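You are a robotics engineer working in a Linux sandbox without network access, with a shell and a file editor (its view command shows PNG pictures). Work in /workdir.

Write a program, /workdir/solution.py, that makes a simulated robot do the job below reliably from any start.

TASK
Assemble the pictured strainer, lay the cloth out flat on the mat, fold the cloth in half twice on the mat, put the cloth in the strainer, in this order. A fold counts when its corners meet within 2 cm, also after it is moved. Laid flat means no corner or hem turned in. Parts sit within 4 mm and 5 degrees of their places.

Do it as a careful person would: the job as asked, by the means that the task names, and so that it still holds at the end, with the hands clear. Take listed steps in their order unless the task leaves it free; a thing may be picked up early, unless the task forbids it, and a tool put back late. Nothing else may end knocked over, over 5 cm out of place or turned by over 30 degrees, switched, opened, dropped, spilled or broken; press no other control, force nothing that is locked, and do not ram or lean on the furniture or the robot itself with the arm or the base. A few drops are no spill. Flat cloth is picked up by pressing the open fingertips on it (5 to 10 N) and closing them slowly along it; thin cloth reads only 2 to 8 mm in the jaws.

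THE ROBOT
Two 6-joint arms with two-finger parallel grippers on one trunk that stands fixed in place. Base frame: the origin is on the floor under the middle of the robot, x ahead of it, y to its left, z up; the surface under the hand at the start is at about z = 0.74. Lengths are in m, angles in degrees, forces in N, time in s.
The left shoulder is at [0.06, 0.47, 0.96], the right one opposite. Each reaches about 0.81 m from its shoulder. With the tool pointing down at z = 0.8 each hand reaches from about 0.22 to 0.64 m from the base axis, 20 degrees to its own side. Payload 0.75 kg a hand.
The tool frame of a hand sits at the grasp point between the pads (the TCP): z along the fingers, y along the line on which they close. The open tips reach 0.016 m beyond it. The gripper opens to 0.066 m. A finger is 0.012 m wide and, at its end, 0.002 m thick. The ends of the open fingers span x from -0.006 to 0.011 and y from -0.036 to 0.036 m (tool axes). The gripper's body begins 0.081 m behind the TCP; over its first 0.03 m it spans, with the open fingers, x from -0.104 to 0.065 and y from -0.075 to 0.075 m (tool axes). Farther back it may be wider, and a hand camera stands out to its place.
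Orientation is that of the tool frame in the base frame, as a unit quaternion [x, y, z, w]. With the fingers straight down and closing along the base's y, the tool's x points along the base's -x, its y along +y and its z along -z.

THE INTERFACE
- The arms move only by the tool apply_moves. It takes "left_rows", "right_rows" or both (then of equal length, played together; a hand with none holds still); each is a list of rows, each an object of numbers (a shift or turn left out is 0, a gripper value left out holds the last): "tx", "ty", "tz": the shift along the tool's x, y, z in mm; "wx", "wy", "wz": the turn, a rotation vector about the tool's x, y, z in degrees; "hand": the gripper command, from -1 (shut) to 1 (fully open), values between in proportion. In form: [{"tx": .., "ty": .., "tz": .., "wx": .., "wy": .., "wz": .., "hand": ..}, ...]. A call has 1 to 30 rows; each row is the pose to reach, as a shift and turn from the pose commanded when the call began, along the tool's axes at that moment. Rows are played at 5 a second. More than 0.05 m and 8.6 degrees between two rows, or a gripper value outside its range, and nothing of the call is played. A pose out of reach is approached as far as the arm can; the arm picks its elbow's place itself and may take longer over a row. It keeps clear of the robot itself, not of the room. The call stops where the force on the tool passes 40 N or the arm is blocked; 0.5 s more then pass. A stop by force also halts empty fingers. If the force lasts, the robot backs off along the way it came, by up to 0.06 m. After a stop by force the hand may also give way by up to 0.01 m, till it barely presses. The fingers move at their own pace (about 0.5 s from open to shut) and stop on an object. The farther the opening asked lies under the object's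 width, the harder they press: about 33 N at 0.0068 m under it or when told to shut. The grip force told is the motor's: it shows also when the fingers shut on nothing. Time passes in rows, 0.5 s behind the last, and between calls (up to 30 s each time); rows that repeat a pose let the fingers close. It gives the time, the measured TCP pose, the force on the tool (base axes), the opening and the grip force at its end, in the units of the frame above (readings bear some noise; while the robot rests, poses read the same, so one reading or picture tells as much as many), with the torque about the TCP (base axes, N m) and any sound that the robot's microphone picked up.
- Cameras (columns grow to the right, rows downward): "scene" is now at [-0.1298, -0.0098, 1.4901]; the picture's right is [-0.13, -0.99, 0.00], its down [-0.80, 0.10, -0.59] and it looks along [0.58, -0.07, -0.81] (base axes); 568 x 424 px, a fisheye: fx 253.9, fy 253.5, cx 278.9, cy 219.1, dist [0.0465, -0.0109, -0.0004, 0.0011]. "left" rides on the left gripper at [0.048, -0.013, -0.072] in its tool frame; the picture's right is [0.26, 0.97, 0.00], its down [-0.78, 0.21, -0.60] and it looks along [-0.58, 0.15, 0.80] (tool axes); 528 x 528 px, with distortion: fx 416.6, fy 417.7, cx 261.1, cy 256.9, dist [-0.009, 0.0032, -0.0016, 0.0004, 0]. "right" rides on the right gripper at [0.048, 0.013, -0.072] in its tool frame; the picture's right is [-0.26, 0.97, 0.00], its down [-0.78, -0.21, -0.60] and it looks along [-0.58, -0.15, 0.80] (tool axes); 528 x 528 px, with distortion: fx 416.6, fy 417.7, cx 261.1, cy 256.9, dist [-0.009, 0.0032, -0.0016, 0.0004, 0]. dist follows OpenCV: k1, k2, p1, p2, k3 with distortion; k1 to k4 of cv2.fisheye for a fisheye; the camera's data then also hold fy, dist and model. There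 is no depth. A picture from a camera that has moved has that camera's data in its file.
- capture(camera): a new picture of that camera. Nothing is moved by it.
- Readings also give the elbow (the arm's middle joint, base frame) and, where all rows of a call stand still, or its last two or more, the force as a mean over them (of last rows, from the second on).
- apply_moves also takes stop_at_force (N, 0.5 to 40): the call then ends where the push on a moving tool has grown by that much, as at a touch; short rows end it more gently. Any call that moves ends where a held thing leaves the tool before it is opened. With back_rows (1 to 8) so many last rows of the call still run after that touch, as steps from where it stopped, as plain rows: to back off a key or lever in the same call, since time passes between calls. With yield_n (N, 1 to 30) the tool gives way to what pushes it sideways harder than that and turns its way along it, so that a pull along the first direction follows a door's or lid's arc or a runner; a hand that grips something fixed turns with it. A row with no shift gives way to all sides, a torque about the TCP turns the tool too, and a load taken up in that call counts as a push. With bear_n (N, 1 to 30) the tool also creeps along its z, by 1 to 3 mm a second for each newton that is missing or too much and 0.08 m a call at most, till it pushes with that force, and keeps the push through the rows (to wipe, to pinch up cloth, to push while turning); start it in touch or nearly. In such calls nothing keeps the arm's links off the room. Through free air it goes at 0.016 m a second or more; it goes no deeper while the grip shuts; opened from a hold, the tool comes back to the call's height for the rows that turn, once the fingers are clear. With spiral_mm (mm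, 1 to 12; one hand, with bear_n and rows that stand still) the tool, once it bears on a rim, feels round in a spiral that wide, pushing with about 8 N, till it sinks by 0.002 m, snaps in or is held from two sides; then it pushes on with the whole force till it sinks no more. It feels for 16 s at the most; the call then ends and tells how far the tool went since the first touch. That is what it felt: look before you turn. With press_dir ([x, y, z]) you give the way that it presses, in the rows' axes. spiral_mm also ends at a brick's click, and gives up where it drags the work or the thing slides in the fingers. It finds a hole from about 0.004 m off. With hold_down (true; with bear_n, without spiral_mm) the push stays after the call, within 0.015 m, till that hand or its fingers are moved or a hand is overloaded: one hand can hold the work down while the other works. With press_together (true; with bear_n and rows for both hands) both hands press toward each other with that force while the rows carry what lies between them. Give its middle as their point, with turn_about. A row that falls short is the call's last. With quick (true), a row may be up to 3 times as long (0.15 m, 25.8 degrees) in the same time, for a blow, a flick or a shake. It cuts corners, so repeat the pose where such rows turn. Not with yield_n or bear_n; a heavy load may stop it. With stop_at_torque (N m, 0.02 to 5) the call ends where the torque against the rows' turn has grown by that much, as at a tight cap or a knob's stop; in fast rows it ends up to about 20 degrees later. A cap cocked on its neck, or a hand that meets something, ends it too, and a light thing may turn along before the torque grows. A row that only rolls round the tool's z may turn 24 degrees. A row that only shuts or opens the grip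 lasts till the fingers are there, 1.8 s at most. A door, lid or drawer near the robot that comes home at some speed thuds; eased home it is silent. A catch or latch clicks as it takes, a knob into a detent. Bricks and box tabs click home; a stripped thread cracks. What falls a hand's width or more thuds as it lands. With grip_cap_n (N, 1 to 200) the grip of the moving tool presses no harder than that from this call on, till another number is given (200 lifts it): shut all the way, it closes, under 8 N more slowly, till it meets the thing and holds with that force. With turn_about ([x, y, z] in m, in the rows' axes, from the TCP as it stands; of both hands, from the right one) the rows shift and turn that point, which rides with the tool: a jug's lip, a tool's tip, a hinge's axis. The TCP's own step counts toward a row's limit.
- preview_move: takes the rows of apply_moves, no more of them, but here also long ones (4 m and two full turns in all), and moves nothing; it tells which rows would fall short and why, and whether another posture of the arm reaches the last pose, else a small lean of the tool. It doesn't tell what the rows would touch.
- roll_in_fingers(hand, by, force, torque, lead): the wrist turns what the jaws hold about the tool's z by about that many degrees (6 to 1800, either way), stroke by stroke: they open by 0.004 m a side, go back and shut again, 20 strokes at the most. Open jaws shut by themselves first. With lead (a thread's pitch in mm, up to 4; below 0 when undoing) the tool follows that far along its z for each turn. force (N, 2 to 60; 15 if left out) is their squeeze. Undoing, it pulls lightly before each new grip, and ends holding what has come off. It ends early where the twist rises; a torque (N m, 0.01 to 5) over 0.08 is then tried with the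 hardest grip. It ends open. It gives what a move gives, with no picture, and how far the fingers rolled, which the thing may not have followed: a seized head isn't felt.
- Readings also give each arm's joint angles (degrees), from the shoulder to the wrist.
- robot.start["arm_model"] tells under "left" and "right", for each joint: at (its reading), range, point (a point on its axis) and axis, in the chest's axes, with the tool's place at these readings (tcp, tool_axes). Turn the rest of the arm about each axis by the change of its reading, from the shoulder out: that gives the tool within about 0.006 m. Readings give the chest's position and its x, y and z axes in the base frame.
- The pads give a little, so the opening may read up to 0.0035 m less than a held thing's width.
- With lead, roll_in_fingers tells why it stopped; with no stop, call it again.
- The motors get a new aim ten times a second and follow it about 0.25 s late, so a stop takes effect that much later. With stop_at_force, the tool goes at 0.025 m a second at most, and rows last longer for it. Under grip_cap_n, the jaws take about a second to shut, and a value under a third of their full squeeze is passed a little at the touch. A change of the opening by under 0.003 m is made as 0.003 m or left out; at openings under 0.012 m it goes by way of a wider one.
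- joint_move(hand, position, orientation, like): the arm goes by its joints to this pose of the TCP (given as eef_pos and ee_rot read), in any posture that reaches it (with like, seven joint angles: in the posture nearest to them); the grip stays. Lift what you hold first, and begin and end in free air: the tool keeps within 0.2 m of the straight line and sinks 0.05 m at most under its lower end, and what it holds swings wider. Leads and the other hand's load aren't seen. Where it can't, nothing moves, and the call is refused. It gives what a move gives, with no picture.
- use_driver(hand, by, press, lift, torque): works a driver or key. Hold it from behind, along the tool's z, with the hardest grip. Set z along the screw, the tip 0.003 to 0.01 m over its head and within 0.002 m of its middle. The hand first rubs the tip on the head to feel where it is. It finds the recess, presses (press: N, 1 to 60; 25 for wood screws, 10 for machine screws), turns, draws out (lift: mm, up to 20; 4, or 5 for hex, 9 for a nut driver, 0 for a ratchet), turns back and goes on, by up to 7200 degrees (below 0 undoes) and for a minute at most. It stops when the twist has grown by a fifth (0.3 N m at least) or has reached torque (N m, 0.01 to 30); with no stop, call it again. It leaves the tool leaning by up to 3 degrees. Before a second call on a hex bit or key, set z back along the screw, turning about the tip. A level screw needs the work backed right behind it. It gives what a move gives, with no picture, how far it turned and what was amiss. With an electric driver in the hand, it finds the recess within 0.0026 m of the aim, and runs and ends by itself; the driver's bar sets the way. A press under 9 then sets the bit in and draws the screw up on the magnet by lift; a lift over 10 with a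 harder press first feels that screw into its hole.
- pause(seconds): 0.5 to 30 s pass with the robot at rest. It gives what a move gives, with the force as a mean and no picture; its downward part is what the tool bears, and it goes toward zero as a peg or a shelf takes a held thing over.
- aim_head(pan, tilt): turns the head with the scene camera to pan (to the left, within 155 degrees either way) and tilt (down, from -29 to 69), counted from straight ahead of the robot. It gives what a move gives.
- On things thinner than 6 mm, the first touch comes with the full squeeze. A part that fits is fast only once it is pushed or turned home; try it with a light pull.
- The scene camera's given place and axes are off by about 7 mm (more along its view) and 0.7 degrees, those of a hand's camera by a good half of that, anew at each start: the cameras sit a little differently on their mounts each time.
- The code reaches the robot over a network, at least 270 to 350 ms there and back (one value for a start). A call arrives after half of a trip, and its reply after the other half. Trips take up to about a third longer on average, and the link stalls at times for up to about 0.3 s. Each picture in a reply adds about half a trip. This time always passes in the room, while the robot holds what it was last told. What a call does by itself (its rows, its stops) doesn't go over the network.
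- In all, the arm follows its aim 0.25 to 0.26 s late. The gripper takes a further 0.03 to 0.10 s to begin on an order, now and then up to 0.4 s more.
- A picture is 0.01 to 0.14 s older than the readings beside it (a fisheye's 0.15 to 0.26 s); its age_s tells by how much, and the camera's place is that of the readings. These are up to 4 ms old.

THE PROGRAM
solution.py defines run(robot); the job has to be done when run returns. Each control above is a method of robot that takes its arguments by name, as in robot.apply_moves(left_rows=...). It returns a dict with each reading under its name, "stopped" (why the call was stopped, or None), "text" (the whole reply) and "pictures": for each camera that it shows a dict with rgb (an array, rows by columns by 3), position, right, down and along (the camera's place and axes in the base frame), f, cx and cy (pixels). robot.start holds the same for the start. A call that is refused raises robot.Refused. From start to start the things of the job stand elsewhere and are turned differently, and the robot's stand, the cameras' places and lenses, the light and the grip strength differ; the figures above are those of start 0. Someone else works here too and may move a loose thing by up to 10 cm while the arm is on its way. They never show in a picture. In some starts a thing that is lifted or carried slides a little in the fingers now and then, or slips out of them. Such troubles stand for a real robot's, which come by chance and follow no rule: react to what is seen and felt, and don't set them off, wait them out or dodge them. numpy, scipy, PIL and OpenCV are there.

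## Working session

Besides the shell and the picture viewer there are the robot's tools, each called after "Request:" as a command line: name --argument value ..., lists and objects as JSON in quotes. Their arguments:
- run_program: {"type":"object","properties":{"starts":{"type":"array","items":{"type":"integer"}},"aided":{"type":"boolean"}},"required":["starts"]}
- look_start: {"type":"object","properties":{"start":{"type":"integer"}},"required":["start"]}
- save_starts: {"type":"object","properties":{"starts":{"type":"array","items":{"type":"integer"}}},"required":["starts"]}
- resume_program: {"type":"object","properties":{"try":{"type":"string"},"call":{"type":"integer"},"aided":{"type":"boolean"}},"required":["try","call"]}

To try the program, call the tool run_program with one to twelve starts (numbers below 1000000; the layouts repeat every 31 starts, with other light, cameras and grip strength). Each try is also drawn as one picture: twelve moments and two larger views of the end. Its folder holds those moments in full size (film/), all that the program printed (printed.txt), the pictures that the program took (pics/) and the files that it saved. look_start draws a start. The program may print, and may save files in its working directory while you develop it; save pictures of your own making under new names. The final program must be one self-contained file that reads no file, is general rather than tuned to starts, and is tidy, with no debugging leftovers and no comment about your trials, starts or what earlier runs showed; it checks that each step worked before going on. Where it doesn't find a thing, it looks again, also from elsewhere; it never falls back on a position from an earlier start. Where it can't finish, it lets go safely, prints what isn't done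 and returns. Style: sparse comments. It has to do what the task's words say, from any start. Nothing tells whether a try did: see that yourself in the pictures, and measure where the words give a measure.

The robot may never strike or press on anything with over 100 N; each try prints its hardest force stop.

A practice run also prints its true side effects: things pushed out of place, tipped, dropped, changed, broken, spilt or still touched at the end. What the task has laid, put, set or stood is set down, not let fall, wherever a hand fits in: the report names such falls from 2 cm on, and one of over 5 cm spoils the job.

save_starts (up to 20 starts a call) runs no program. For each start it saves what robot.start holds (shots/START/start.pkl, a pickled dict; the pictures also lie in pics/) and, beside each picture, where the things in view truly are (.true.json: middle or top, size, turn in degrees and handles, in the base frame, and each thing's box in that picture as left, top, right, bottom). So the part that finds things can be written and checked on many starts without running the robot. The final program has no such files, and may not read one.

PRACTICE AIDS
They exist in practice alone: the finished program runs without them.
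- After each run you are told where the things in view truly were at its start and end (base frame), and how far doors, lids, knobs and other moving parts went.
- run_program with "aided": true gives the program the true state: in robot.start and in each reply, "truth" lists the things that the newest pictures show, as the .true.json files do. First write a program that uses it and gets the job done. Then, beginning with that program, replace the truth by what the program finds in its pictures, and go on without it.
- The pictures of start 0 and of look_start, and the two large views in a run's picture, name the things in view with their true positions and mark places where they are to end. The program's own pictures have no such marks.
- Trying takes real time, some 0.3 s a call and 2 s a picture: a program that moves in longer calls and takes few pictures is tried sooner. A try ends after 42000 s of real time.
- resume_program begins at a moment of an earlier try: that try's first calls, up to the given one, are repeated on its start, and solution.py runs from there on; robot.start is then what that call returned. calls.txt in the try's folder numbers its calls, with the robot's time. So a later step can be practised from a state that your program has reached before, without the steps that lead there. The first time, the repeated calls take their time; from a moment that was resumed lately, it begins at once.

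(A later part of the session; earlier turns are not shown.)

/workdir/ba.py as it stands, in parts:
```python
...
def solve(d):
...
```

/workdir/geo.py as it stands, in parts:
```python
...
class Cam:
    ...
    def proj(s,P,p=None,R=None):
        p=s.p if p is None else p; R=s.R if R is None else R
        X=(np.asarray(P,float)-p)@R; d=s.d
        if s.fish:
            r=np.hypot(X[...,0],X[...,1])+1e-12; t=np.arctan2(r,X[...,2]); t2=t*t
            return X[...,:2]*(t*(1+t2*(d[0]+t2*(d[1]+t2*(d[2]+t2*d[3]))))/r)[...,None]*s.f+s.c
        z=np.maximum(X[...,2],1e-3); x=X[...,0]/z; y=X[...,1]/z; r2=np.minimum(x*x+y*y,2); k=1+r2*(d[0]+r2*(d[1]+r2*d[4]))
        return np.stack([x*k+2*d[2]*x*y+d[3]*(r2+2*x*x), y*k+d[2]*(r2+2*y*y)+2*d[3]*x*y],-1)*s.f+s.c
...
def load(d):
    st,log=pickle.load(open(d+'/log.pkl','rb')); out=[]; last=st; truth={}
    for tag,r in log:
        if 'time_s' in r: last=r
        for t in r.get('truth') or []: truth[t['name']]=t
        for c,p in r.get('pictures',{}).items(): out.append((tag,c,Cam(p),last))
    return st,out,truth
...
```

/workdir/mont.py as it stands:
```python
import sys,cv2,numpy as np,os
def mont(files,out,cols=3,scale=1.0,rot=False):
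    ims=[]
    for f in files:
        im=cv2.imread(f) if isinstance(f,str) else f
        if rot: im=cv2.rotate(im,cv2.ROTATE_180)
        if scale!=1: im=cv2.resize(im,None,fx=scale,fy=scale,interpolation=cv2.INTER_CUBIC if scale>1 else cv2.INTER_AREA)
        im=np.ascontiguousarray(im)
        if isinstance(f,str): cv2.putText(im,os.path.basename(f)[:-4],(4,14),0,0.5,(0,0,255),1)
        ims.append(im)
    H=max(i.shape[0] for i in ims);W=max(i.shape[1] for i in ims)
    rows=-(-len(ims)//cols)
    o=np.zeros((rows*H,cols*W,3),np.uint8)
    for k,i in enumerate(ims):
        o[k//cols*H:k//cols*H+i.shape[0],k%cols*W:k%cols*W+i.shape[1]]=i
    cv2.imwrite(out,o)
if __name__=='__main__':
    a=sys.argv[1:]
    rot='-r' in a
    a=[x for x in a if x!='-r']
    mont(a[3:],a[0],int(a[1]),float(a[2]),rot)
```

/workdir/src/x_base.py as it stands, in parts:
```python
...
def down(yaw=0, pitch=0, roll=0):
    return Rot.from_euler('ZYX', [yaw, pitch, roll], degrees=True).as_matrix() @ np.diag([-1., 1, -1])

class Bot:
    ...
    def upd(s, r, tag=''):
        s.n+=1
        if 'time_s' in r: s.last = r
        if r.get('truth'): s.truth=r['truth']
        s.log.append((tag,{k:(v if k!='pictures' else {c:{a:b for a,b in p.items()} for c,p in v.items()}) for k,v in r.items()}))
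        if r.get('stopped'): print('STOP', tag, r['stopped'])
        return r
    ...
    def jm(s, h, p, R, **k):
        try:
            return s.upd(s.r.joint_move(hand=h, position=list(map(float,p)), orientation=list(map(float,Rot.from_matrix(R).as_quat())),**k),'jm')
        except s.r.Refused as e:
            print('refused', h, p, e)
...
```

```bash
cd /workdir; cat > kin.py <<'E'
from geo import *
J=[0,1,3,4,5,6]
class Kin:
    def __init__(s,m):
        s.q0=np.radians(m['at'])[J]; s.P=np.array(m['point'])[J]+[0,0,.96]; s.A=np.array(m['axis'])[J]; s.A/=np.linalg.norm(s.A,axis=1)[:,None]
        s.t=np.array(m['tcp'])+[0,0,.96]; U,_,V=np.linalg.svd(np.array(m['tool_axes']).T); s.R=U@V
    def fk(s,q):
        R=np.eye(3); t=np.zeros(3); P=[];A=[]
        for i in range(6):
            p=R@s.P[i]+t; a=R@s.A[i]; P.append(p);A.append(a)
            Q=Rot.from_rotvec(a*(q[i]-s.q0[i])).as_matrix(); R=Q@R; t=Q@(t-p)+p
        return R@s.t+t,R@s.R,np.array(P),np.array(A)
E
cat > fit1.py <<'E'
from kin import *
import sys
np.set_printoptions(suppress=True,linewidth=200,precision=2)
for d in sys.argv[1:]:
  resu,am=pickle.load(open(d+'/ba.pkl','rb'))
  for h in ('right','left'):
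    K=Kin(am[h]); rs=[r for r in resu if r['h']==h and r['sd'][:3].max()<0.001]
    A_=[];y=[];Js=[];Q=[];TQ=[]
    for r in rs:
        l=r['last']; q=np.radians(l[h+'_joint angles'])[J]; p,R,P,A=K.fk(q); c=r['nom'][0]
        Jc=np.r_[np.cross(A,c-P).T,A.T]; M=np.zeros((6,6)); M[:3,:3]=R; M[3:,3:]=R
        e=np.r_[r['true'][0]-c,Rot.from_matrix(r['true'][1]@r['nom'][1].T).as_rotvec()]
        pts=[(P[1]+P[2])/2,(P[2]+P[4])/2,P[4]+R[:,2]*0.09]; ms=[(0.8,1),(0.7,2),(0.6,5)]
        tq=np.array([sum(np.cross(x-P[j],[0,0,-9.8*m])@A[j] for x,(m,k) in zip(pts,ms) if j<=k) for j in range(6)])
        A_.append(np.c_[Jc,M,Jc[:,[1,2,4]]*tq[[1,2,4]]]); y.append(e); Js.append(Jc); Q.append(np.degrees(q)); TQ.append(tq)
        r['fkerr']=p-np.array(l[h+'_eef_pos'])
    W=np.array([1000]*3+[57.3*3]*3); A_=np.array(A_); y=np.array(y)
    print(d,h,len(rs),'fk err',np.abs([r['fkerr'] for r in rs]).max()*1000)
    for n in (12,15):
        Am=(A_[:,:,:n]*W[None,:,None]).reshape(-1,n); ym=(y*W).ravel()
        x=np.linalg.solve(Am.T@Am+np.diag([1/.03**2]*6+[1/.004**2]*3+[1/.007**2]*3+[1/.01**2]*3)[:n,:n]*.25,Am.T@ym)
        rr=y-A_[:,:,:n]@x
        print(n,'joints',np.degrees(x[:6]),'mount',x[6:9]*1000,np.degrees(x[9:12]),np.degrees(x[12:]),'rms mm',rr[:,:3].std(0)*1000,'deg',np.degrees(rr[:,3:].std(0)))
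    if d==sys.argv[1] and h=='right' or d==sys.argv[-1] and h=='left':
      for k in range(len(rs)): print('   ',np.degrees(np.linalg.solve(Js[k],rr[k])),Q[k].round(),TQ[k][1:5])
E
python3 fit1.py runs/005_start0 runs/005_start4
```

```text
runs/005_start0 right 20 fk err 0.6517697031410696
12 joints [ 0.82 -0.69  1.59 -1.11 -3.16  1.29] mount [-0.23  4.18  0.56] [-0.31 -0.05  0.1 ] [] rms mm [0.73 1.57 0.93] deg [0.16 0.09 0.08]
15 joints [ 0.82 -1.01  0.87 -1.09 -3.18  1.28] mount [-0.3   4.18  0.64] [-0.28 -0.03  0.1 ] [ 0.05  0.32 -0.14] rms mm [0.67 1.57 0.77] deg [0.18 0.1  0.08]
    [0.05 0.02 0.04 0.07 0.03 0.1 ] [ 54.  11. 114. -11.  62.  52.] [ 4.13  2.22  0.07 -0.07]
    [ 0.09  0.01 -0.34 -0.07  0.55  0.07] [ 44.  -3. 127. -18.  48.  26.] [3.1  2.4  0.1  0.06]
    [ 0.07 -0.13  0.23  0.04 -0.2   0.08] [ 43.  25.  69.  -1. 103. -14.] [ 5.63  2.64  0.01 -0.15]
    [ 0.14  0.   -0.21 -0.17  0.14  0.21] [ 30.  12. 101.  -1.  70. -49.] [ 4.54  2.56  0.   -0.02]
    [ 0.38  0.32 -0.46  0.12  0.44  0.42] [ 49.  -5. 115. -12.  84.  -6.] [ 3.06  2.48  0.1  -0.14]
    [ 0.2   0.02  0.27  0.06 -0.24  0.32] [ 48.  36.  66.  -7. 103. -42.] [ 6.25  2.52  0.06 -0.22]
    [ 0.07  0.06  0.08  0.   -0.24  0.04] [ 44.  33.  77.   4.  88. -22.] [ 6.02  2.48 -0.04 -0.16]
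    [ 0.22  0.4  -0.29  0.14  0.29  0.38] [ 53.  17. 100. -19.  87. -19.] [ 4.68  2.28  0.15 -0.22]
    [ 0.01 -0.01  0.14  0.16 -0.18 -0.08] [ 40.   8. 112.   8.  74.  12.] [ 3.94  2.29 -0.06 -0.13]
    [-0.15 -0.06 -0.08 -0.17  0.03 -0.13] [ 18.  20. 104.  10.  51. -53.] [ 4.98  2.36 -0.06  0.04]
    [ 0.07  0.03  0.02 -0.2   0.24  0.25] [ 64.  26. 100. -33.  53.  81.] [ 5.39  2.3   0.18 -0.03]
    [-0.03  0.04 -0.07 -0.07 -0.1  -0.04] [ 44.  18. 101.   4.  56.  18.] [ 5.    2.48 -0.02  0.05]
    [-0.11 -0.04 -0.14 -0.16  0.24 -0.03] [ 20.   2. 128.   5.  43. -38.] [ 3.39  2.18 -0.02  0.06]
    [ 0.39  0.53 -0.59 -0.08  0.39  0.45] [ 74.   5. 121. -16.  53.  62.] [3.7  2.27 0.09 0.  ]
    [-0.2  -0.45  0.62  0.03 -0.29 -0.13] [ 23.  27.  67.  -7. 101. -35.] [ 5.81  2.64  0.06 -0.14]
    [-0.21 -0.61  1.05  0.03 -0.72 -0.16] [45. 38. 74. -5. 76. 64.] [ 6.39  2.52  0.04 -0.07]
    [-0.4  -0.37  0.74  0.22 -0.57 -0.56] [31. 28. 91.  8. 78. 24.] [ 5.49  2.31 -0.06 -0.15]
    [ 0.08 -0.25  0.45  0.14 -0.49  0.01] [ 50.  20.  76.  10. 102.  39.] [ 5.26  2.61 -0.09 -0.16]
    [ 0.03 -0.2   0.43  0.03 -0.46 -0.13] [ 46.  10. 117.   8.  42.  61.] [ 4.2   2.33 -0.04  0.1 ]
    [-0.08 -0.66  1.01 -0.08 -0.57 -0.18] [ 24.  40.  53.   2.  98. -49.] [ 6.67  2.69 -0.02 -0.1 ]
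runs/005_start0 left 18 fk err 0.8486063260021715
12 joints [ 0.45  0.21  0.23 -1.08 -0.56  1.46] mount [-1.24  1.72 -1.4 ] [-0.17  0.13 -0.07] [] rms mm [0.44 0.53 0.57] deg [0.11 0.11 0.05]
15 joints [ 0.45  0.21  0.28 -1.08 -0.55  1.46] mount [-1.23  1.72 -1.38] [-0.16  0.13 -0.07] [-0.   -0.02  0.09] rms mm [0.44 0.54 0.57] deg [0.11 0.11 0.05]
runs/005_start4 right 14 fk err 0.6798046452725082
12 joints [ 1.59  0.8  -1.24 -5.25  1.45 -2.18] mount [ 0.9   1.36 -4.2 ] [ 0.21  0.21 -0.14] [] rms mm [0.71 1.15 0.82] deg [0.07 0.14 0.15]
15 joints [ 1.57  1.35 -0.05 -5.22  1.46 -2.2 ] mount [ 1.07  1.43 -4.6 ] [ 0.23  0.15 -0.15] [-0.08 -0.49  0.11] rms mm [0.72 1.06 0.55] deg [0.11 0.14 0.15]
runs/005_start4 left 20 fk err 0.6473384434170781
12 joints [-0.17 -0.27  0.43  0.68 -0.67  1.75] mount [ 1.2   0.27 -0.67] [-0.1  -0.53 -0.1 ] [] rms mm [0.16 0.19 0.25] deg [0.03 0.02 0.02]
15 joints [-0.16 -0.39  0.65  0.68 -0.64  1.76] mount [ 1.14  0.33 -0.45] [-0.09 -0.51 -0.1 ] [ 0.02 -0.1   0.11] rms mm [0.15 0.2  0.18] deg [0.03 0.02 0.02]
    [ 0.03 -0.01  0.04 -0.05 -0.03  0.02] [ 53.  -7. 116.  11.  72.  20.] [ 3.03  2.62 -0.09 -0.02]
    [ 0.01 -0.02  0.04 -0.   -0.03  0.01] [ 39.  19. 104.  -4.  72. -42.] [ 4.79  2.21  0.03 -0.14]
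    [ 0.06  0.01 -0.   -0.03  0.    0.08] [ 39.  -6. 114.  -1.  74. -48.] [ 3.12  2.62  0.01 -0.03]
    [ 0.04  0.02  0.05 -0.   -0.08  0.04] [ 37.  16. 105.  -1.  69. -56.] [ 4.62  2.29  0.01 -0.1 ]
    [ 0.   -0.02  0.04 -0.01 -0.04  0.02] [51. 33. 84.  2. 73. 32.] [ 5.95  2.42 -0.02 -0.09]
    [-0.07 -0.04  0.03  0.02 -0.02 -0.07] [ 16.  23. 106.  15.  62. -67.] [ 4.94  2.08 -0.09 -0.11]
    [ 0.01 -0.01  0.07  0.01 -0.09  0.04] [42. 31. 86.  3. 86. -5.] [ 5.72  2.29 -0.02 -0.2 ]
    [ 0.04  0.    0.05 -0.   -0.08  0.04] [ 47.  30.  89.  -4.  85. -15.] [ 5.59  2.22  0.03 -0.22]
    [ 0.06  0.   -0.03  0.01  0.07  0.07] [ 37.   7.  98. -20.  81. -48.] [ 4.22  2.66  0.17 -0.05]
    [-0.07 -0.01 -0.01  0.01  0.04 -0.06] [ 18.  29.  87.   6.  84. -24.] [ 5.59  2.34 -0.05 -0.18]
    [-0.03 -0.02  0.01  0.01 -0.   -0.04] [ 44.  -2. 123.   3.  60.  11.] [ 3.2   2.39 -0.02 -0.01]
    [ 0.03  0.03 -0.11  0.02  0.15 -0.06] [ 57.  22. 108. -37.  42.  94.] [5.03 2.24 0.16 0.01]
    [-0.01 -0.15  0.25  0.03 -0.17 -0.04] [ 36.  42.  51.  19. 100.  37.] [ 6.76  2.68 -0.17 -0.11]
    [ 0.   -0.03 -0.   -0.    0.02 -0.  ] [ 50.   4. 116.   1.  62.   3.] [ 3.72  2.43 -0.01 -0.01]
    [-0.   -0.    0.02  0.01 -0.01  0.  ] [ 41.  19. 100.  -8.  86. -18.] [ 4.79  2.24  0.07 -0.22]
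    [ 0.01 -0.01  0.   -0.01 -0.01  0.01] [ 43.  16. 111.  -2.  61. -13.] [ 4.49  2.14  0.02 -0.07]
    [-0.    0.04 -0.03  0.01  0.    0.  ] [ 43.   2. 113.   2.  75.  -8.] [ 3.58  2.46 -0.02 -0.09]
    [-0.01  0.02 -0.08 -0.01  0.11 -0.01] [ 38. -18. 130.  13.  64.  -6.] [ 2.02  2.63 -0.1   0.03]
    [-0.02  0.01 -0.04  0.    0.08 -0.01] [ 39.  27.  68. -12. 112.  -7.] [ 5.71  2.55  0.1  -0.23]
    [-0.04  0.03 -0.03  0.01 -0.01 -0.05] [ 37.  17. 109.   5.  64. -21.] [ 4.58  2.18 -0.03 -0.09]
```

```bash
cd /workdir; cat src/x_base.py > solution.py; cat >> solution.py <<'E'

def run(robot):
    b=Bot(robot); rec=[]
    rng=np.random.default_rng(1)
    h='right'
    P0=np.array([0.42,-0.3,0.86]); R0=down(90,0)
    b.jm(h,P0,R0)
    cmd=[P0.copy(),R0.copy()]
    def go(pts,tag,**k):
        rows=[]
        for p,R in pts:
            t=cmd[1].T@(p-cmd[0])*1000; w=Rot.from_matrix(cmd[1].T@R).as_rotvec(degrees=True)
            rows.append(dict(zip(('tx','ty','tz','wx','wy','wz'),map(float,[*t,*w]))))
        r=b.upd(robot.apply_moves(right_rows=rows,**k)); cmd[:]=[p.copy(),R.copy()]
        rec.append((tag,p.copy(),R.copy(),{k:v for k,v in r.items() if k.startswith('right') or k=='time_s'}))
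    def wait(t):
        r=b.upd(robot.pause(seconds=t)); rec.append(('pause',cmd[0].copy(),cmd[1].copy(),{k:v for k,v in r.items() if k.startswith('right') or k=='time_s'}))
    wait(0.5); wait(1); wait(3)
    for ax in range(3):
        e=np.eye(3)[ax]
        for s in [1]*6+[-1]*12+[1]*6:
            go([(cmd[0]+e*0.001*s,R0)],f'step{ax}')
    for s in [1]*6+[-1]*12+[1]*6:
        go([(cmd[0],Rot.from_euler('z',0.3*s,degrees=True).as_matrix()@cmd[1])],'yaw')
    for i in range(12):
        d=rng.normal(size=3); d*=0.04/np.linalg.norm(d)
        go([(P0+d,R0)],'away')
        if i%2:
            go([(P0,R0)],'back')
        else:
            go([(P0-d*0.2,R0),(P0+d*0.12,R0),(P0-d*0.08,R0),(P0+d*0.05,R0),(P0-d*0.03,R0),(P0,R0)],'dither')
        wait(0.5); wait(1.0)
    for h,sg in (('right',-1),('left',1)):
      n=0
      while n<25:
        p=np.array([rng.uniform(0.3,0.7),sg*rng.uniform(0.1,0.5),rng.uniform(0.87,1.2)])
        az=np.degrees(np.arctan2(p[1]-sg*0.47,p[0]-0.06))
        R=down(az,rng.uniform(-60,10))@Rot.from_euler('z',rng.uniform(-90,90),degrees=True).as_matrix()
        w=p-R[:,2]*0.2
        if not 0.3<np.linalg.norm(w-[0.06,sg*0.47,0.96])<0.59: continue
        if b.jm(h,p,R) is None: continue
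        n+=1; r=b.upd(robot.pause(seconds=0.5))
        rec.append(('jm'+h,p,R,{k:v for k,v in r.items() if k.startswith(h) or k=='time_s'}))
      b.jm(h,[0.25,sg*0.6,1.0],down())
    pickle.dump((robot.start['arm_model'],rec),open('rec.pkl','wb'))
E
```

```text
(no output)
```

Request:
run_program --starts '[0,4]'

```text
start 0: the program ran to its end; ended at 362 s after 250 calls; force stops 0; side effects: none; picture: runs/006_start0/film.png
truly, at the start (base frame, m): bearer rail middle [0.568, -0.399, 0.757], turned -91.0 degrees; bearer rail middle [0.756, -0.447, 0.757], turned -93.0 degrees; bearer rail middle [0.659, -0.173, 0.757], turned -86.0 degrees; strainer middle [0.387, 0.274, 0.758], turned -86.0 degrees; cloth middle [0.605, 0.208, 0.757], its own corners [[0.647, 0.301, 0.741], [0.632, 0.202, 0.741], [0.604, 0.084, 0.748], [0.618, 0.283, 0.747]], 27% lying open; mat top [0.453, -0.05, 0.744], turned 90.0 degrees; strain sieve top [0.387, 0.274, 0.751], turned -86.0 degrees; stoneware dish middle [0.398, -0.375, 0.765], turned -90.0 degrees
truly, at the end (base frame, m): bearer rail middle [0.568, -0.399, 0.757], turned -91.0 degrees; bearer rail middle [0.756, -0.447, 0.757], turned -93.0 degrees; bearer rail middle [0.659, -0.173, 0.757], turned -86.0 degrees; strainer middle [0.387, 0.274, 0.758], turned -86.0 degrees; cloth middle [0.605, 0.208, 0.757], its own corners [[0.647, 0.301, 0.741], [0.632, 0.202, 0.741], [0.604, 0.084, 0.748], [0.618, 0.283, 0.747]], 27% lying open; mat top [0.453, -0.05, 0.744], turned 90.0 degrees; strain sieve top [0.387, 0.274, 0.751], turned -86.0 degrees; stoneware dish middle [0.398, -0.375, 0.765], turned -90.0 degrees

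start 4: the program ran to its end; ended at 355 s after 250 calls; force stops 0; side effects: none; picture: runs/006_start4/film.png
truly, at the start (base frame, m): bearer rail middle [0.549, -0.298, 0.757], turned -89.0 degrees; bearer rail middle [0.6, -0.284, 0.757], turned -87.0 degrees; bearer rail middle [0.706, -0.346, 0.757], turned -76.0 degrees; strainer middle [0.381, 0.453, 0.758], turned 7.0 degrees; cloth middle [0.604, 0.359, 0.758], its own corners [[0.682, 0.435, 0.741], [0.678, 0.334, 0.741], [0.567, 0.3, 0.741], [0.618, 0.408, 0.765]], 28% lying open; mat top [0.453, 0.05, 0.744], turned 90.0 degrees; strain sieve top [0.381, 0.453, 0.751], turned 7.0 degrees; stoneware dish middle [0.398, -0.275, 0.765], turned -90.0 degrees; leaflet middle [0.728, 0.028, 0.873], turned -90.0 degrees
truly, at the end (base frame, m): bearer rail middle [0.549, -0.298, 0.757], turned -89.0 degrees; bearer rail middle [0.6, -0.284, 0.757], turned -87.0 degrees; bearer rail middle [0.706, -0.346, 0.757], turned -76.0 degrees; strainer middle [0.381, 0.453, 0.758], turned 7.0 degrees; cloth middle [0.604, 0.359, 0.758], its own corners [[0.682, 0.435, 0.741], [0.678, 0.334, 0.741], [0.567, 0.3, 0.741], [0.618, 0.408, 0.765]], 28% lying open; mat top [0.453, 0.05, 0.744], turned 90.0 degrees; strain sieve top [0.381, 0.453, 0.751], turned 7.0 degrees; stoneware dish middle [0.398, -0.275, 0.765], turned -90.0 degrees
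```

```bash
cd /workdir; cat > an1.py <<'E'
from kin import *
import sys
np.set_printoptions(suppress=True,linewidth=220,precision=1)
def ik(K,p,R,q):
    q=q.copy()
    for i in range(10):
        a,B,P,A=K.fk(q); Jc=np.r_[np.cross(A,a-P).T,A.T]
        q+=np.linalg.solve(Jc,np.r_[p-a,Rot.from_matrix(R@B.T).as_rotvec()])
    return q
for d in sys.argv[1:]:
    am,rec=pickle.load(open(d+'/rec.pkl','rb'))
    print(d)
    for ax in range(3):
        print(ax,np.array([(np.array(r['right_eef_pos'])-[0.42,-0.3,0.86])[ax]*1000 for t,p,R,r in rec if t==f'step{ax}']))
    print('yaw',np.array([Rot.from_matrix(Rot.from_quat(r['right_ee_rot']).as_matrix()@rec[0][2].T).as_rotvec(degrees=True)[2] for t,p,R,r in rec if t=='yaw']))
    if d==sys.argv[1]:
      for i,(t,p,R,r) in enumerate(rec):
        if t in('back','dither') or i==0: print(t,[ (np.array(x[3]['right_eef_pos'])-p)*1000 for x in rec[i:i+3]])
    for h in ('right','left'):
        K=Kin(am[h]); E=[];TQ=[]
        for t,p,R,r in rec:
            if t!='jm'+h: continue
            q=np.radians(r[h+'_joint angles'])[J]; qc=ik(K,p,R,q); a,B,P,A=K.fk(q)
            pts=[(P[1]+P[2])/2,(P[2]+P[4])/2,P[4]+B[:,2]*0.09]; ms=[(0.8,1),(0.7,2),(0.6,5)]
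            TQ.append([sum(np.cross(x-P[j],[0,0,-9.8*m])@A[j] for x,(m,k) in zip(pts,ms) if j<=k) for j in range(6)]); E.append(np.degrees(q-qc))
        E=np.array(E);TQ=np.array(TQ)
        for j in range(6):
            X=np.c_[np.ones(len(E)),TQ[:,j]]; c=np.linalg.lstsq(X,E[:,j],rcond=None)[0]
            print(h,j,'mean %.2f sd %.2f'%(E[:,j].mean(),E[:,j].std()),'fit %.2f %.3f'%tuple(c),'res %.2f'%(E[:,j]-X@c).std(), end=' | ' if j%2==0 else '\n')
E
python3 an1.py runs/006_start0 runs/006_start4
```

```text
runs/006_start0
0 [-2.9 -1.9 -2.2 -2.4 -2.2 -0.9 -0.7 -0.6 -0.5 -0.2 -2.1 -3.  -4.  -5.1 -6.  -6.8 -7.2 -8.6 -8.6 -8.7 -8.6 -8.8 -8.5 -7. ]
1 [-1.4 -1.3 -1.2 -0.4  0.5  1.7  1.8  1.9  1.9  1.9  1.9  0.8  0.1 -0.7 -1.8 -2.8 -4.5 -4.8 -5.1 -5.2 -5.3 -5.4 -5.5 -4.6]
2 [-8.  -7.9 -7.8 -7.7 -7.5 -7.2 -7.  -6.8 -6.7 -6.5 -6.3 -6.2 -6.5 -6.5 -6.5 -6.7 -7.7 -8.5 -9.1 -9.2 -9.4 -9.4 -9.4 -9.3]
yaw [-0.2  0.   0.6  0.6  1.   1.5  1.5  1.3  1.1  1.1  0.8  0.2  0.  -0.4 -0.8 -0.8 -1.3 -1.5 -1.6 -1.3 -1.3 -1.1 -0.5 -0.5]
pause [array([-2.3,  0.6, -2.6]), array([-2.5,  0.4, -2.9]), array([-2.6,  0.1, -3.2])]
dither [array([ -3.9,  -1.7, -11.3]), array([ -4. ,  -1.8, -11.2]), array([ -4.1,  -1.9, -11.1])]
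back [array([-7.4, -2.5, -5.4]), array([-6.6, -2.1, -5.3]), array([-6.3, -2. , -5.2])]
dither [array([-5.4, -3.7, -6. ]), array([-5.2, -3.6, -6. ]), array([-5. , -3.5, -5.9])]
back [array([ 0.1, -2.8, -1.8]), array([-0.4, -2.9, -2.9]), array([-0.7, -2.9, -3.2])]
dither [array([-5.9, -0.4, -5.7]), array([-5.7, -0.4, -5.7]), array([-5.5, -0.4, -5.6])]
back [array([ -2.1,  -3.1, -10.9]), array([ -3.5,  -3.7, -10.8]), array([ -3.7,  -3.7, -10.7])]
dither [array([-6. , -0.8, -6. ]), array([-5.8, -0.8, -5.9]), array([-5.6, -0.8, -5.9])]
back [array([-1.2, -0.2, -2.1]), array([-2. , -0.8, -3.2]), array([-2.3, -0.9, -3.4])]
dither [array([-3.9, -4.3, -6.1]), array([-3.8, -4.1, -6.1]), array([-3.8, -4. , -6.1])]
back [array([-7.7, -2.9, -5. ]), array([-6.9, -2.7, -5.2]), array([-6.6, -2.6, -5.1])]
dither [array([ -3.5,  -1.1, -10.4]), array([ -3.5,  -1.1, -10.4]), array([ -3.6,  -1.2, -10.3])]
back [array([-0.9, -3.4, -9.6]), array([ -2.2,  -3.4, -10.3]), array([ -2.4,  -3.4, -10.2])]
right 0 mean -0.03 sd 0.20 fit -0.03 0.000 res 0.20 | right 1 mean 0.94 sd 0.55 fit 1.25 -0.068 res 0.55
right 2 mean 0.67 sd 0.46 fit -1.90 0.891 res 0.41 | right 3 mean -0.05 sd 0.20 fit 0.01 -167.900 res 0.08
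right 4 mean 0.13 sd 0.26 fit -0.11 1.014 res 0.22 | right 5 mean 0.00 sd 0.29 fit 0.03 -409.026 res 0.29
left 0 mean 0.05 sd 0.20 fit 0.05 0.000 res 0.20 | left 1 mean 0.79 sd 0.49 fit 0.97 -0.040 res 0.48
left 2 mean 0.66 sd 0.43 fit -1.43 0.738 res 0.37 | left 3 mean 0.02 sd 0.47 fit 0.22 -275.465 res 0.41
left 4 mean 0.14 sd 0.24 fit -0.13 1.075 res 0.19 | left 5 mean -0.08 sd 0.50 fit -0.06 -825.243 res 0.48
runs/006_start4
0 [-4.5 -4.5 -4.1 -3.3 -2.5 -0.7 -0.5 -0.4 -0.1 -0.2 -2.3 -2.6 -4.3 -5.1 -5.2 -6.4 -6.8 -8.3 -8.4 -8.5 -8.4 -8.4 -7.2 -6.2]
1 [-2.3 -1.4 -1.2 -1.1 -0.3  1.3  1.4  1.5  1.6  1.6  1.5  1.5  0.5  0.3 -1.3 -2.2 -3.4 -4.6 -5.  -5.  -5.1 -5.1 -5.1 -5.1]
2 [-8.5 -8.4 -8.2 -7.6 -7.2 -7.  -6.8 -6.5 -6.4 -6.3 -6.4 -6.2 -6.3 -6.4 -6.6 -6.8 -8.5 -9.5 -9.7 -9.9 -9.9 -9.8 -9.8 -9.8]
yaw [ 0.3  0.5  0.5  0.6  1.5  1.5  1.5  1.5  1.5  1.   0.6  0.6  0.2 -0.2 -0.5 -1.  -1.  -1.8 -1.5 -1.5 -1.  -1.  -1.   0. ]
right 0 mean -0.04 sd 0.25 fit -0.04 0.000 res 0.25 | right 1 mean 0.96 sd 0.53 fit 1.14 -0.038 res 0.53
right 2 mean 0.62 sd 0.42 fit -1.81 0.840 res 0.36 | right 3 mean 0.00 sd 0.23 fit 0.04 -242.837 res 0.07
right 4 mean 0.12 sd 0.19 fit -0.04 0.665 res 0.17 | right 5 mean -0.02 sd 0.31 fit 0.10 -651.778 res 0.28
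left 0 mean 0.05 sd 0.21 fit 0.05 0.000 res 0.21 | left 1 mean 0.83 sd 0.47 fit 0.94 -0.023 res 0.47
left 2 mean 0.59 sd 0.40 fit -1.73 0.819 res 0.33 | left 3 mean -0.08 sd 0.28 fit -0.04 -248.484 res 0.19
left 4 mean 0.18 sd 0.22 fit -0.08 1.001 res 0.17 | left 5 mean 0.08 sd 0.37 fit 0.12 -748.700 res 0.35
```

```bash
cd /workdir; cat > an2.py <<'E'
from geo import *
import json
np.set_printoptions(suppress=True,linewidth=220,precision=2)
rows={}
for s in range(16):
    st=pickle.load(open(f'shots/{s}/start.pkl','rb')); T={t['name']:t for t in json.load(open(f'shots/{s}/pics/000_scene.true.json'))['things']}
    m=np.array(T['mat']['top']); rng=np.random.default_rng(0); U=lambda a,b:np.c_[rng.uniform(-a,a,300),rng.uniform(-b,b,300),np.zeros(300)]
    reg={'mat':m+U(.13,.13),'dish':m+[-.055,-.325,0]+U(.07,.07),'table':np.array([.55,m[1]+.55,.74])+U(.1,.03),'table2':np.array([.35,m[1]-.52,.74])+U(.05,.03),'cloth':np.array(T['cloth']['centre'])+[0,0,.015]+U(.015,.04)}
    for c,p in st['pictures'].items():
        cam=Cam(p); im=cv2.GaussianBlur(cam.rgb.astype(np.float32),(0,0),1)+1
        for k,P in reg.items():
            u=cam.proj(P).round().astype(int); ok=(u.min(1)>0)&(u[:,0]<im.shape[1])&(u[:,1]<im.shape[0]); v=im[u[ok,1],u[ok,0]]; v=v[v.max(1)>70]
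            if len(v)>120: rows.setdefault((k.rstrip('2'),c=='scene'),[]).append([*np.median(np.log(v[:,[0,2]]/v[:,1:2]),0),np.median(v[:,1])])
for k,v in sorted(rows.items()):
    v=np.array(v); print(k,len(v),'min',v.min(0),'med',np.median(v,0),'max',v.max(0))
from mont import mont
mont([f'shots/{s}/pics/000_{c}.png' for s in range(16) for c in ('left','right')],'v/a.png',8,0.45,True)
E
python3 an2.py
```

```text
('cloth', False) 16 min [ -0.17  -0.32 106.2 ] med [  0.03  -0.17 161.04] max [  0.11  -0.08 224.75]
('cloth', True) 15 min [ -0.02  -0.19 132.78] med [  0.06  -0.15 161.51] max [  0.12  -0.09 196.75]
('dish', False) 9 min [ -0.15   0.02 129.92] med [ -0.09   0.04 150.52] max [ -0.05   0.09 200.72]
('dish', True) 16 min [ -0.17   0.01 114.86] med [ -0.09   0.05 136.99] max [ -0.05   0.1  166.38]
('mat', False) 13 min [  0.19  -0.48 126.23] med [  0.23  -0.43 149.11] max [  0.27  -0.36 194.1 ]
('mat', True) 16 min [  0.17  -0.49 122.42] med [  0.24  -0.44 139.75] max [  0.28  -0.39 166.13]
('table', False) 3 min [ -0.11  -0.28 141.74] med [ -0.1   -0.27 157.17] max [ -0.07  -0.25 180.83]
('table', True) 32 min [-0.22 -0.38 90.76] med [ -0.14  -0.33 119.14] max [ -0.1   -0.27 153.28]
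```

View /workdir/v/a.png

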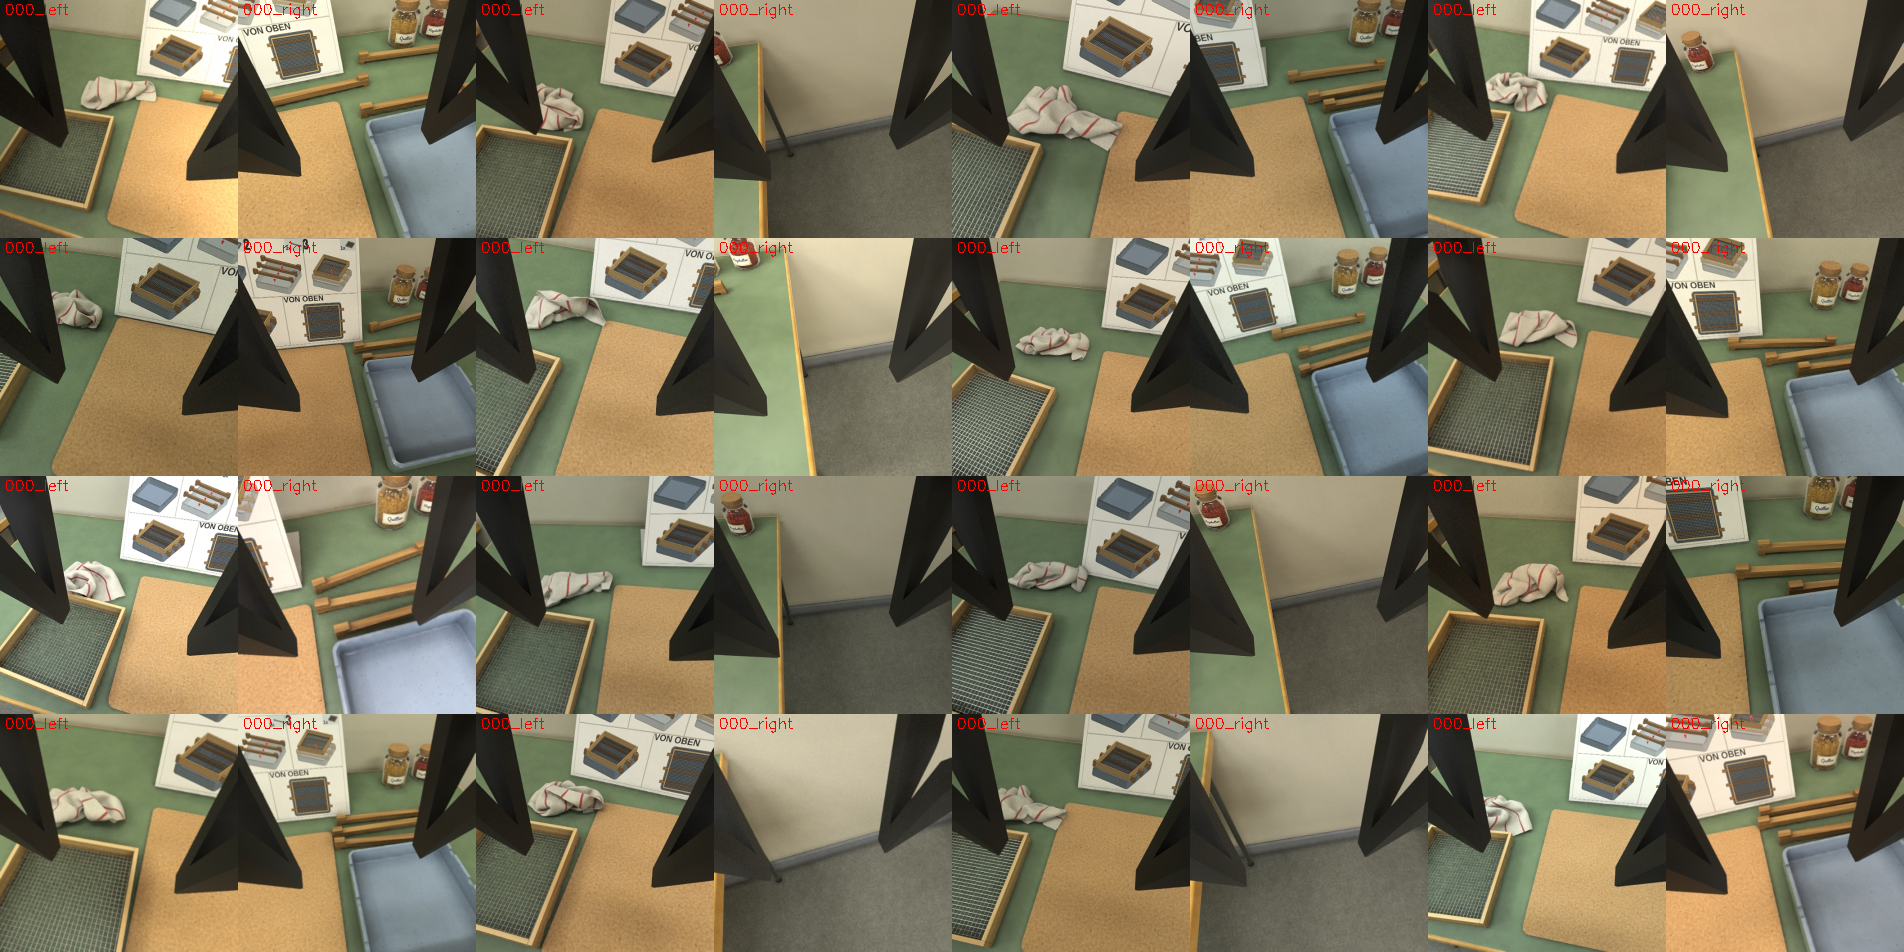

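```bash
cd /workdir; cat > an3.py <<'E'
from kin import *
np.set_printoptions(suppress=True,linewidth=220,precision=2)
def ik(K,p,R,q):
    q=q.copy()
    for i in range(6):
        a,B,P,A=K.fk(q); Jc=np.r_[np.cross(A,a-P).T,A.T]
        q+=np.linalg.solve(Jc,np.r_[p-a,Rot.from_matrix(R@B.T).as_rotvec()])
    return q
for d in ('runs/006_start0','runs/006_start4'):
    am,rec=pickle.load(open(d+'/rec.pkl','rb'))
    for h in ('right','left'):
        K=Kin(am[h]); E=[];TQ=[];G=[];D=[];prev=None
        for t,p,R,r in rec:
            if t!='jm'+h: continue
            q=np.radians(r[h+'_joint angles'])[J]; qc=ik(K,p,R,q); a,B,P,A=K.fk(q); Jc=np.r_[np.cross(A,a-P).T,A.T]
            F=np.r_[r.get(h+'_mean force',r[h+'_ft_force']),r[h+'_moment']]
            pts=[(P[1]+P[2])/2,(P[2]+P[4])/2,P[4]+B[:,2]*0.09]; ms=[(0.8,1),(0.7,2),(0.6,5)]
            if prev is not None:
                G.append([sum(np.cross(x-P[j],[0,0,-9.8*m])@A[j] for x,(m,k) in zip(pts,ms) if j<=k) for j in range(6)])
                TQ.append(Jc.T@F); E.append(np.degrees(q-qc)); D.append(np.sign(q-prev))
            prev=q
        E,TQ,G,D=map(np.array,(E,TQ,G,D))
        for j in range(6):
            X=np.c_[E[:,j],G[:,j]*(j in(1,2,3,4)),np.ones(len(E))]; c=np.linalg.lstsq(X,TQ[:,j],rcond=None)[0]
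            X2=np.c_[D[:,j],G[:,j]*(j in(1,2,3,4)),np.ones(len(E))]; c2=np.linalg.lstsq(X2,E[:,j],rcond=None)[0]
            print(d[-1],h[0],j,'tau=[K,g,1]',c,'res %.2f'%(TQ[:,j]-X@c).std(),' err=[dir,g,1]',c2,'res %.2f'%(E[:,j]-X2@c2).std(),'G %.1f'%G[:,j].mean())
E
python3 an3.py
```

```text
0 r 0 tau=[K,g,1] [0.48 0.   0.01] res 0.09  err=[dir,g,1] [-0.18  0.    0.  ] res 0.10 G 0.0
0 r 1 tau=[K,g,1] [ 0.23  0.2  -0.95] res 0.27  err=[dir,g,1] [-0.56  0.16  0.18] res 0.22 G 4.6
0 r 2 tau=[K,g,1] [ 1.72 -0.   -1.03] res 0.43  err=[dir,g,1] [-0.43  0.12  0.28] res 0.15 G 2.9
0 r 3 tau=[K,g,1] [  0.   -17.1   -0.01] res 0.04  err=[dir,g,1] [   0.03 -157.19    0.  ] res 0.08 G 0.0
0 r 4 tau=[K,g,1] [-0.63  2.6  -0.51] res 0.51  err=[dir,g,1] [-0.14  0.65 -0.04] res 0.18 G 0.2
0 r 5 tau=[K,g,1] [ 0.05  0.   -0.01] res 0.03  err=[dir,g,1] [-0.14  0.    0.02] res 0.24 G 0.0
0 l 0 tau=[K,g,1] [ 0.41  0.   -0.01] res 0.12  err=[dir,g,1] [-0.16  0.    0.02] res 0.13 G 0.0
0 l 1 tau=[K,g,1] [0.17 0.   0.  ] res 0.30  err=[dir,g,1] [-0.59  0.19 -0.03] res 0.14 G 4.7
0 l 2 tau=[K,g,1] [ 1.95 -0.58  0.57] res 0.29  err=[dir,g,1] [-0.39  0.13  0.24] res 0.13 G 2.8
0 l 3 tau=[K,g,1] [ -0.   -15.22   0.02] res 0.06  err=[dir,g,1] [   0.11 -134.42    0.07] res 0.28 G 0.0
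0 l 4 tau=[K,g,1] [-0.28  0.64  0.03] res 0.51  err=[dir,g,1] [-0.1   0.63 -0.03] res 0.18 G 0.3
0 l 5 tau=[K,g,1] [0.05 0.   0.01] res 0.03  err=[dir,g,1] [-0.24  0.    0.01] res 0.30 G 0.0
4 r 0 tau=[K,g,1] [ 0.47  0.   -0.03] res 0.12  err=[dir,g,1] [-0.19  0.   -0.01] res 0.16 G 0.0
4 r 1 tau=[K,g,1] [ 0.29  0.13 -0.71] res 0.24  err=[dir,g,1] [-0.52  0.17  0.14] res 0.25 G 4.7
4 r 2 tau=[K,g,1] [ 1.99 -0.45  0.13] res 0.31  err=[dir,g,1] [-0.38  0.18  0.06] res 0.13 G 2.9
4 r 3 tau=[K,g,1] [ -0.  -28.9  -0. ] res 0.07  err=[dir,g,1] [  -0.02 -259.26    0.04] res 0.07 G 0.0
4 r 4 tau=[K,g,1] [-0.94  2.22 -0.41] res 0.48  err=[dir,g,1] [-0.1   0.33  0.04] res 0.15 G 0.2
4 r 5 tau=[K,g,1] [0.08 0.   0.01] res 0.03  err=[dir,g,1] [-0.17  0.   -0.01] res 0.26 G 0.0
4 l 0 tau=[K,g,1] [ 0.4   0.   -0.02] res 0.11  err=[dir,g,1] [-0.15  0.    0.01] res 0.13 G 0.0
4 l 1 tau=[K,g,1] [ 0.33  0.02 -0.26] res 0.32  err=[dir,g,1] [-0.58  0.2  -0.05] res 0.12 G 4.7
4 l 2 tau=[K,g,1] [ 2.   -0.56  0.59] res 0.37  err=[dir,g,1] [-0.34  0.29 -0.26] res 0.12 G 2.8
4 l 3 tau=[K,g,1] [-0.01 -3.55  0.  ] res 0.05  err=[dir,g,1] [   0.01 -229.53   -0.01] res 0.13 G 0.0
4 l 4 tau=[K,g,1] [0.25 0.3  0.03] res 0.49  err=[dir,g,1] [-0.07  0.67 -0.  ] res 0.16 G 0.3
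4 l 5 tau=[K,g,1] [ 0.04  0.   -0.  ] res 0.02  err=[dir,g,1] [-0.07  0.    0.03] res 0.28 G 0.0
```

```bash
cd /workdir; cat > an4.py <<'E'
from kin import *
from mont import mont
def calib(d):
  resu,am=pickle.load(open(d+'/ba.pkl','rb')); out={}
  def jac(K,h,l,c):
    q=np.radians(l[h+'_joint angles'])[J]; p,R,P,A=K.fk(q); M=np.zeros((6,6)); M[:3,:3]=R; M[3:,3:]=R
    return np.c_[np.r_[np.cross(A,c-P).T,A.T],M]
  for h in ('right','left'):
    K=Kin(am[h]); rs=[r for r in resu if r['h']==h and r['sd'][:3].max()<0.001]
    A_=np.array([jac(K,h,r['last'],r['nom'][0]) for r in rs]); y=np.array([np.r_[r['true'][0]-r['nom'][0],Rot.from_matrix(r['true'][1]@r['nom'][1].T).as_rotvec()] for r in rs])
    W=np.array([1000]*3+[57.3*3]*3); Am=(A_*W[None,:,None]).reshape(-1,12)
    out[h]=(K,np.linalg.solve(Am.T@Am+np.diag([1/.03**2]*6+[1/.004**2]*3+[1/.007**2]*3)*.25,Am.T@(y*W).ravel()))
  def fix(h,cam,l):
    e=jac(out[h][0],h,l,cam.p)@out[h][1]; cam.p=cam.p+e[:3]; cam.R=Rot.from_rotvec(e[3:]).as_matrix()@cam.R
  return fix
def rect(cam,o,ex,ey,xr,yr,res=0.0002):
    xs=np.arange(*xr,res); ys=np.arange(yr[1],yr[0],-res); X,Y=np.meshgrid(xs,ys)
    uv=cam.proj(np.array(o)+X[...,None]*np.array(ex)+Y[...,None]*np.array(ey)).astype(np.float32)
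    im=cv2.remap(np.ascontiguousarray(cam.rgb[...,::-1]),uv[...,0],uv[...,1],cv2.INTER_CUBIC)
    for x in np.arange(np.ceil(xr[0]*100),xr[1]*100):
        u=int((x/100-xr[0])/res); im[:,u][::4]=(0,0,255); cv2.putText(im,str(int(x*10)),(u+2,12),0,0.4,(255,0,0),1)
    for y in np.arange(np.ceil(yr[0]*100),yr[1]*100):
        v=int((yr[1]-y/100)/res); im[min(v,len(im)-1)][::4]=(0,0,255); cv2.putText(im,str(int(y*10)),(2,v-2),0,0.4,(255,0,0),1)
    return im
if __name__=='__main__':
  d='runs/005_start0'; fix=calib(d); st,out,T=load(d)
  S=[o for o in out if 'side' in o[0]]
  for t,c,cam,l in S: fix(c,cam,l)
  ims=[rect(S[0][2],[.398,-.375+.12,.74],[1,0,0],[0,0,1],(-.14,.14),(-.005,.06)),
     rect(S[2][2],[.398,-.375+.113,.74],[1,0,0],[0,0,1],(-.14,.14),(.02,.06))]
  a=np.radians(4); ex=np.array([np.cos(a),np.sin(a),0]); ey=np.array([-np.sin(a),np.cos(a),0])
  ims.append(rect(S[4][2],np.array([.387,.274,.74])-.108*ey,ex,[0,0,1],(-.14,.14),(-.01,.045)))
  C=[o for o in out if 'cal' in o[0]]
  for t,c,cam,l in C: fix(c,cam,l)
  ims.append(rect(S[3][2],np.array([.659,-.173,.74])-.008*ex,-ey,[0,0,1],(-.0,.15),(-.005,.045)))
  a=np.radians(-1); ex=np.array([np.cos(a),np.sin(a),0]); ey=np.array([-np.sin(a),np.cos(a),0])
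  ims.append(rect(C[0][2],np.array([.398,-.375,.79]),[1,0,0],[0,1,0],(-.14,.14),(.09,.135)))
  cv2.imwrite('v/a.png',np.vstack([np.pad(i,((0,4),(0,1401-i.shape[1]),(0,0))) for i in ims]))
E
python3 an4.py
```

```text
(no output)
```

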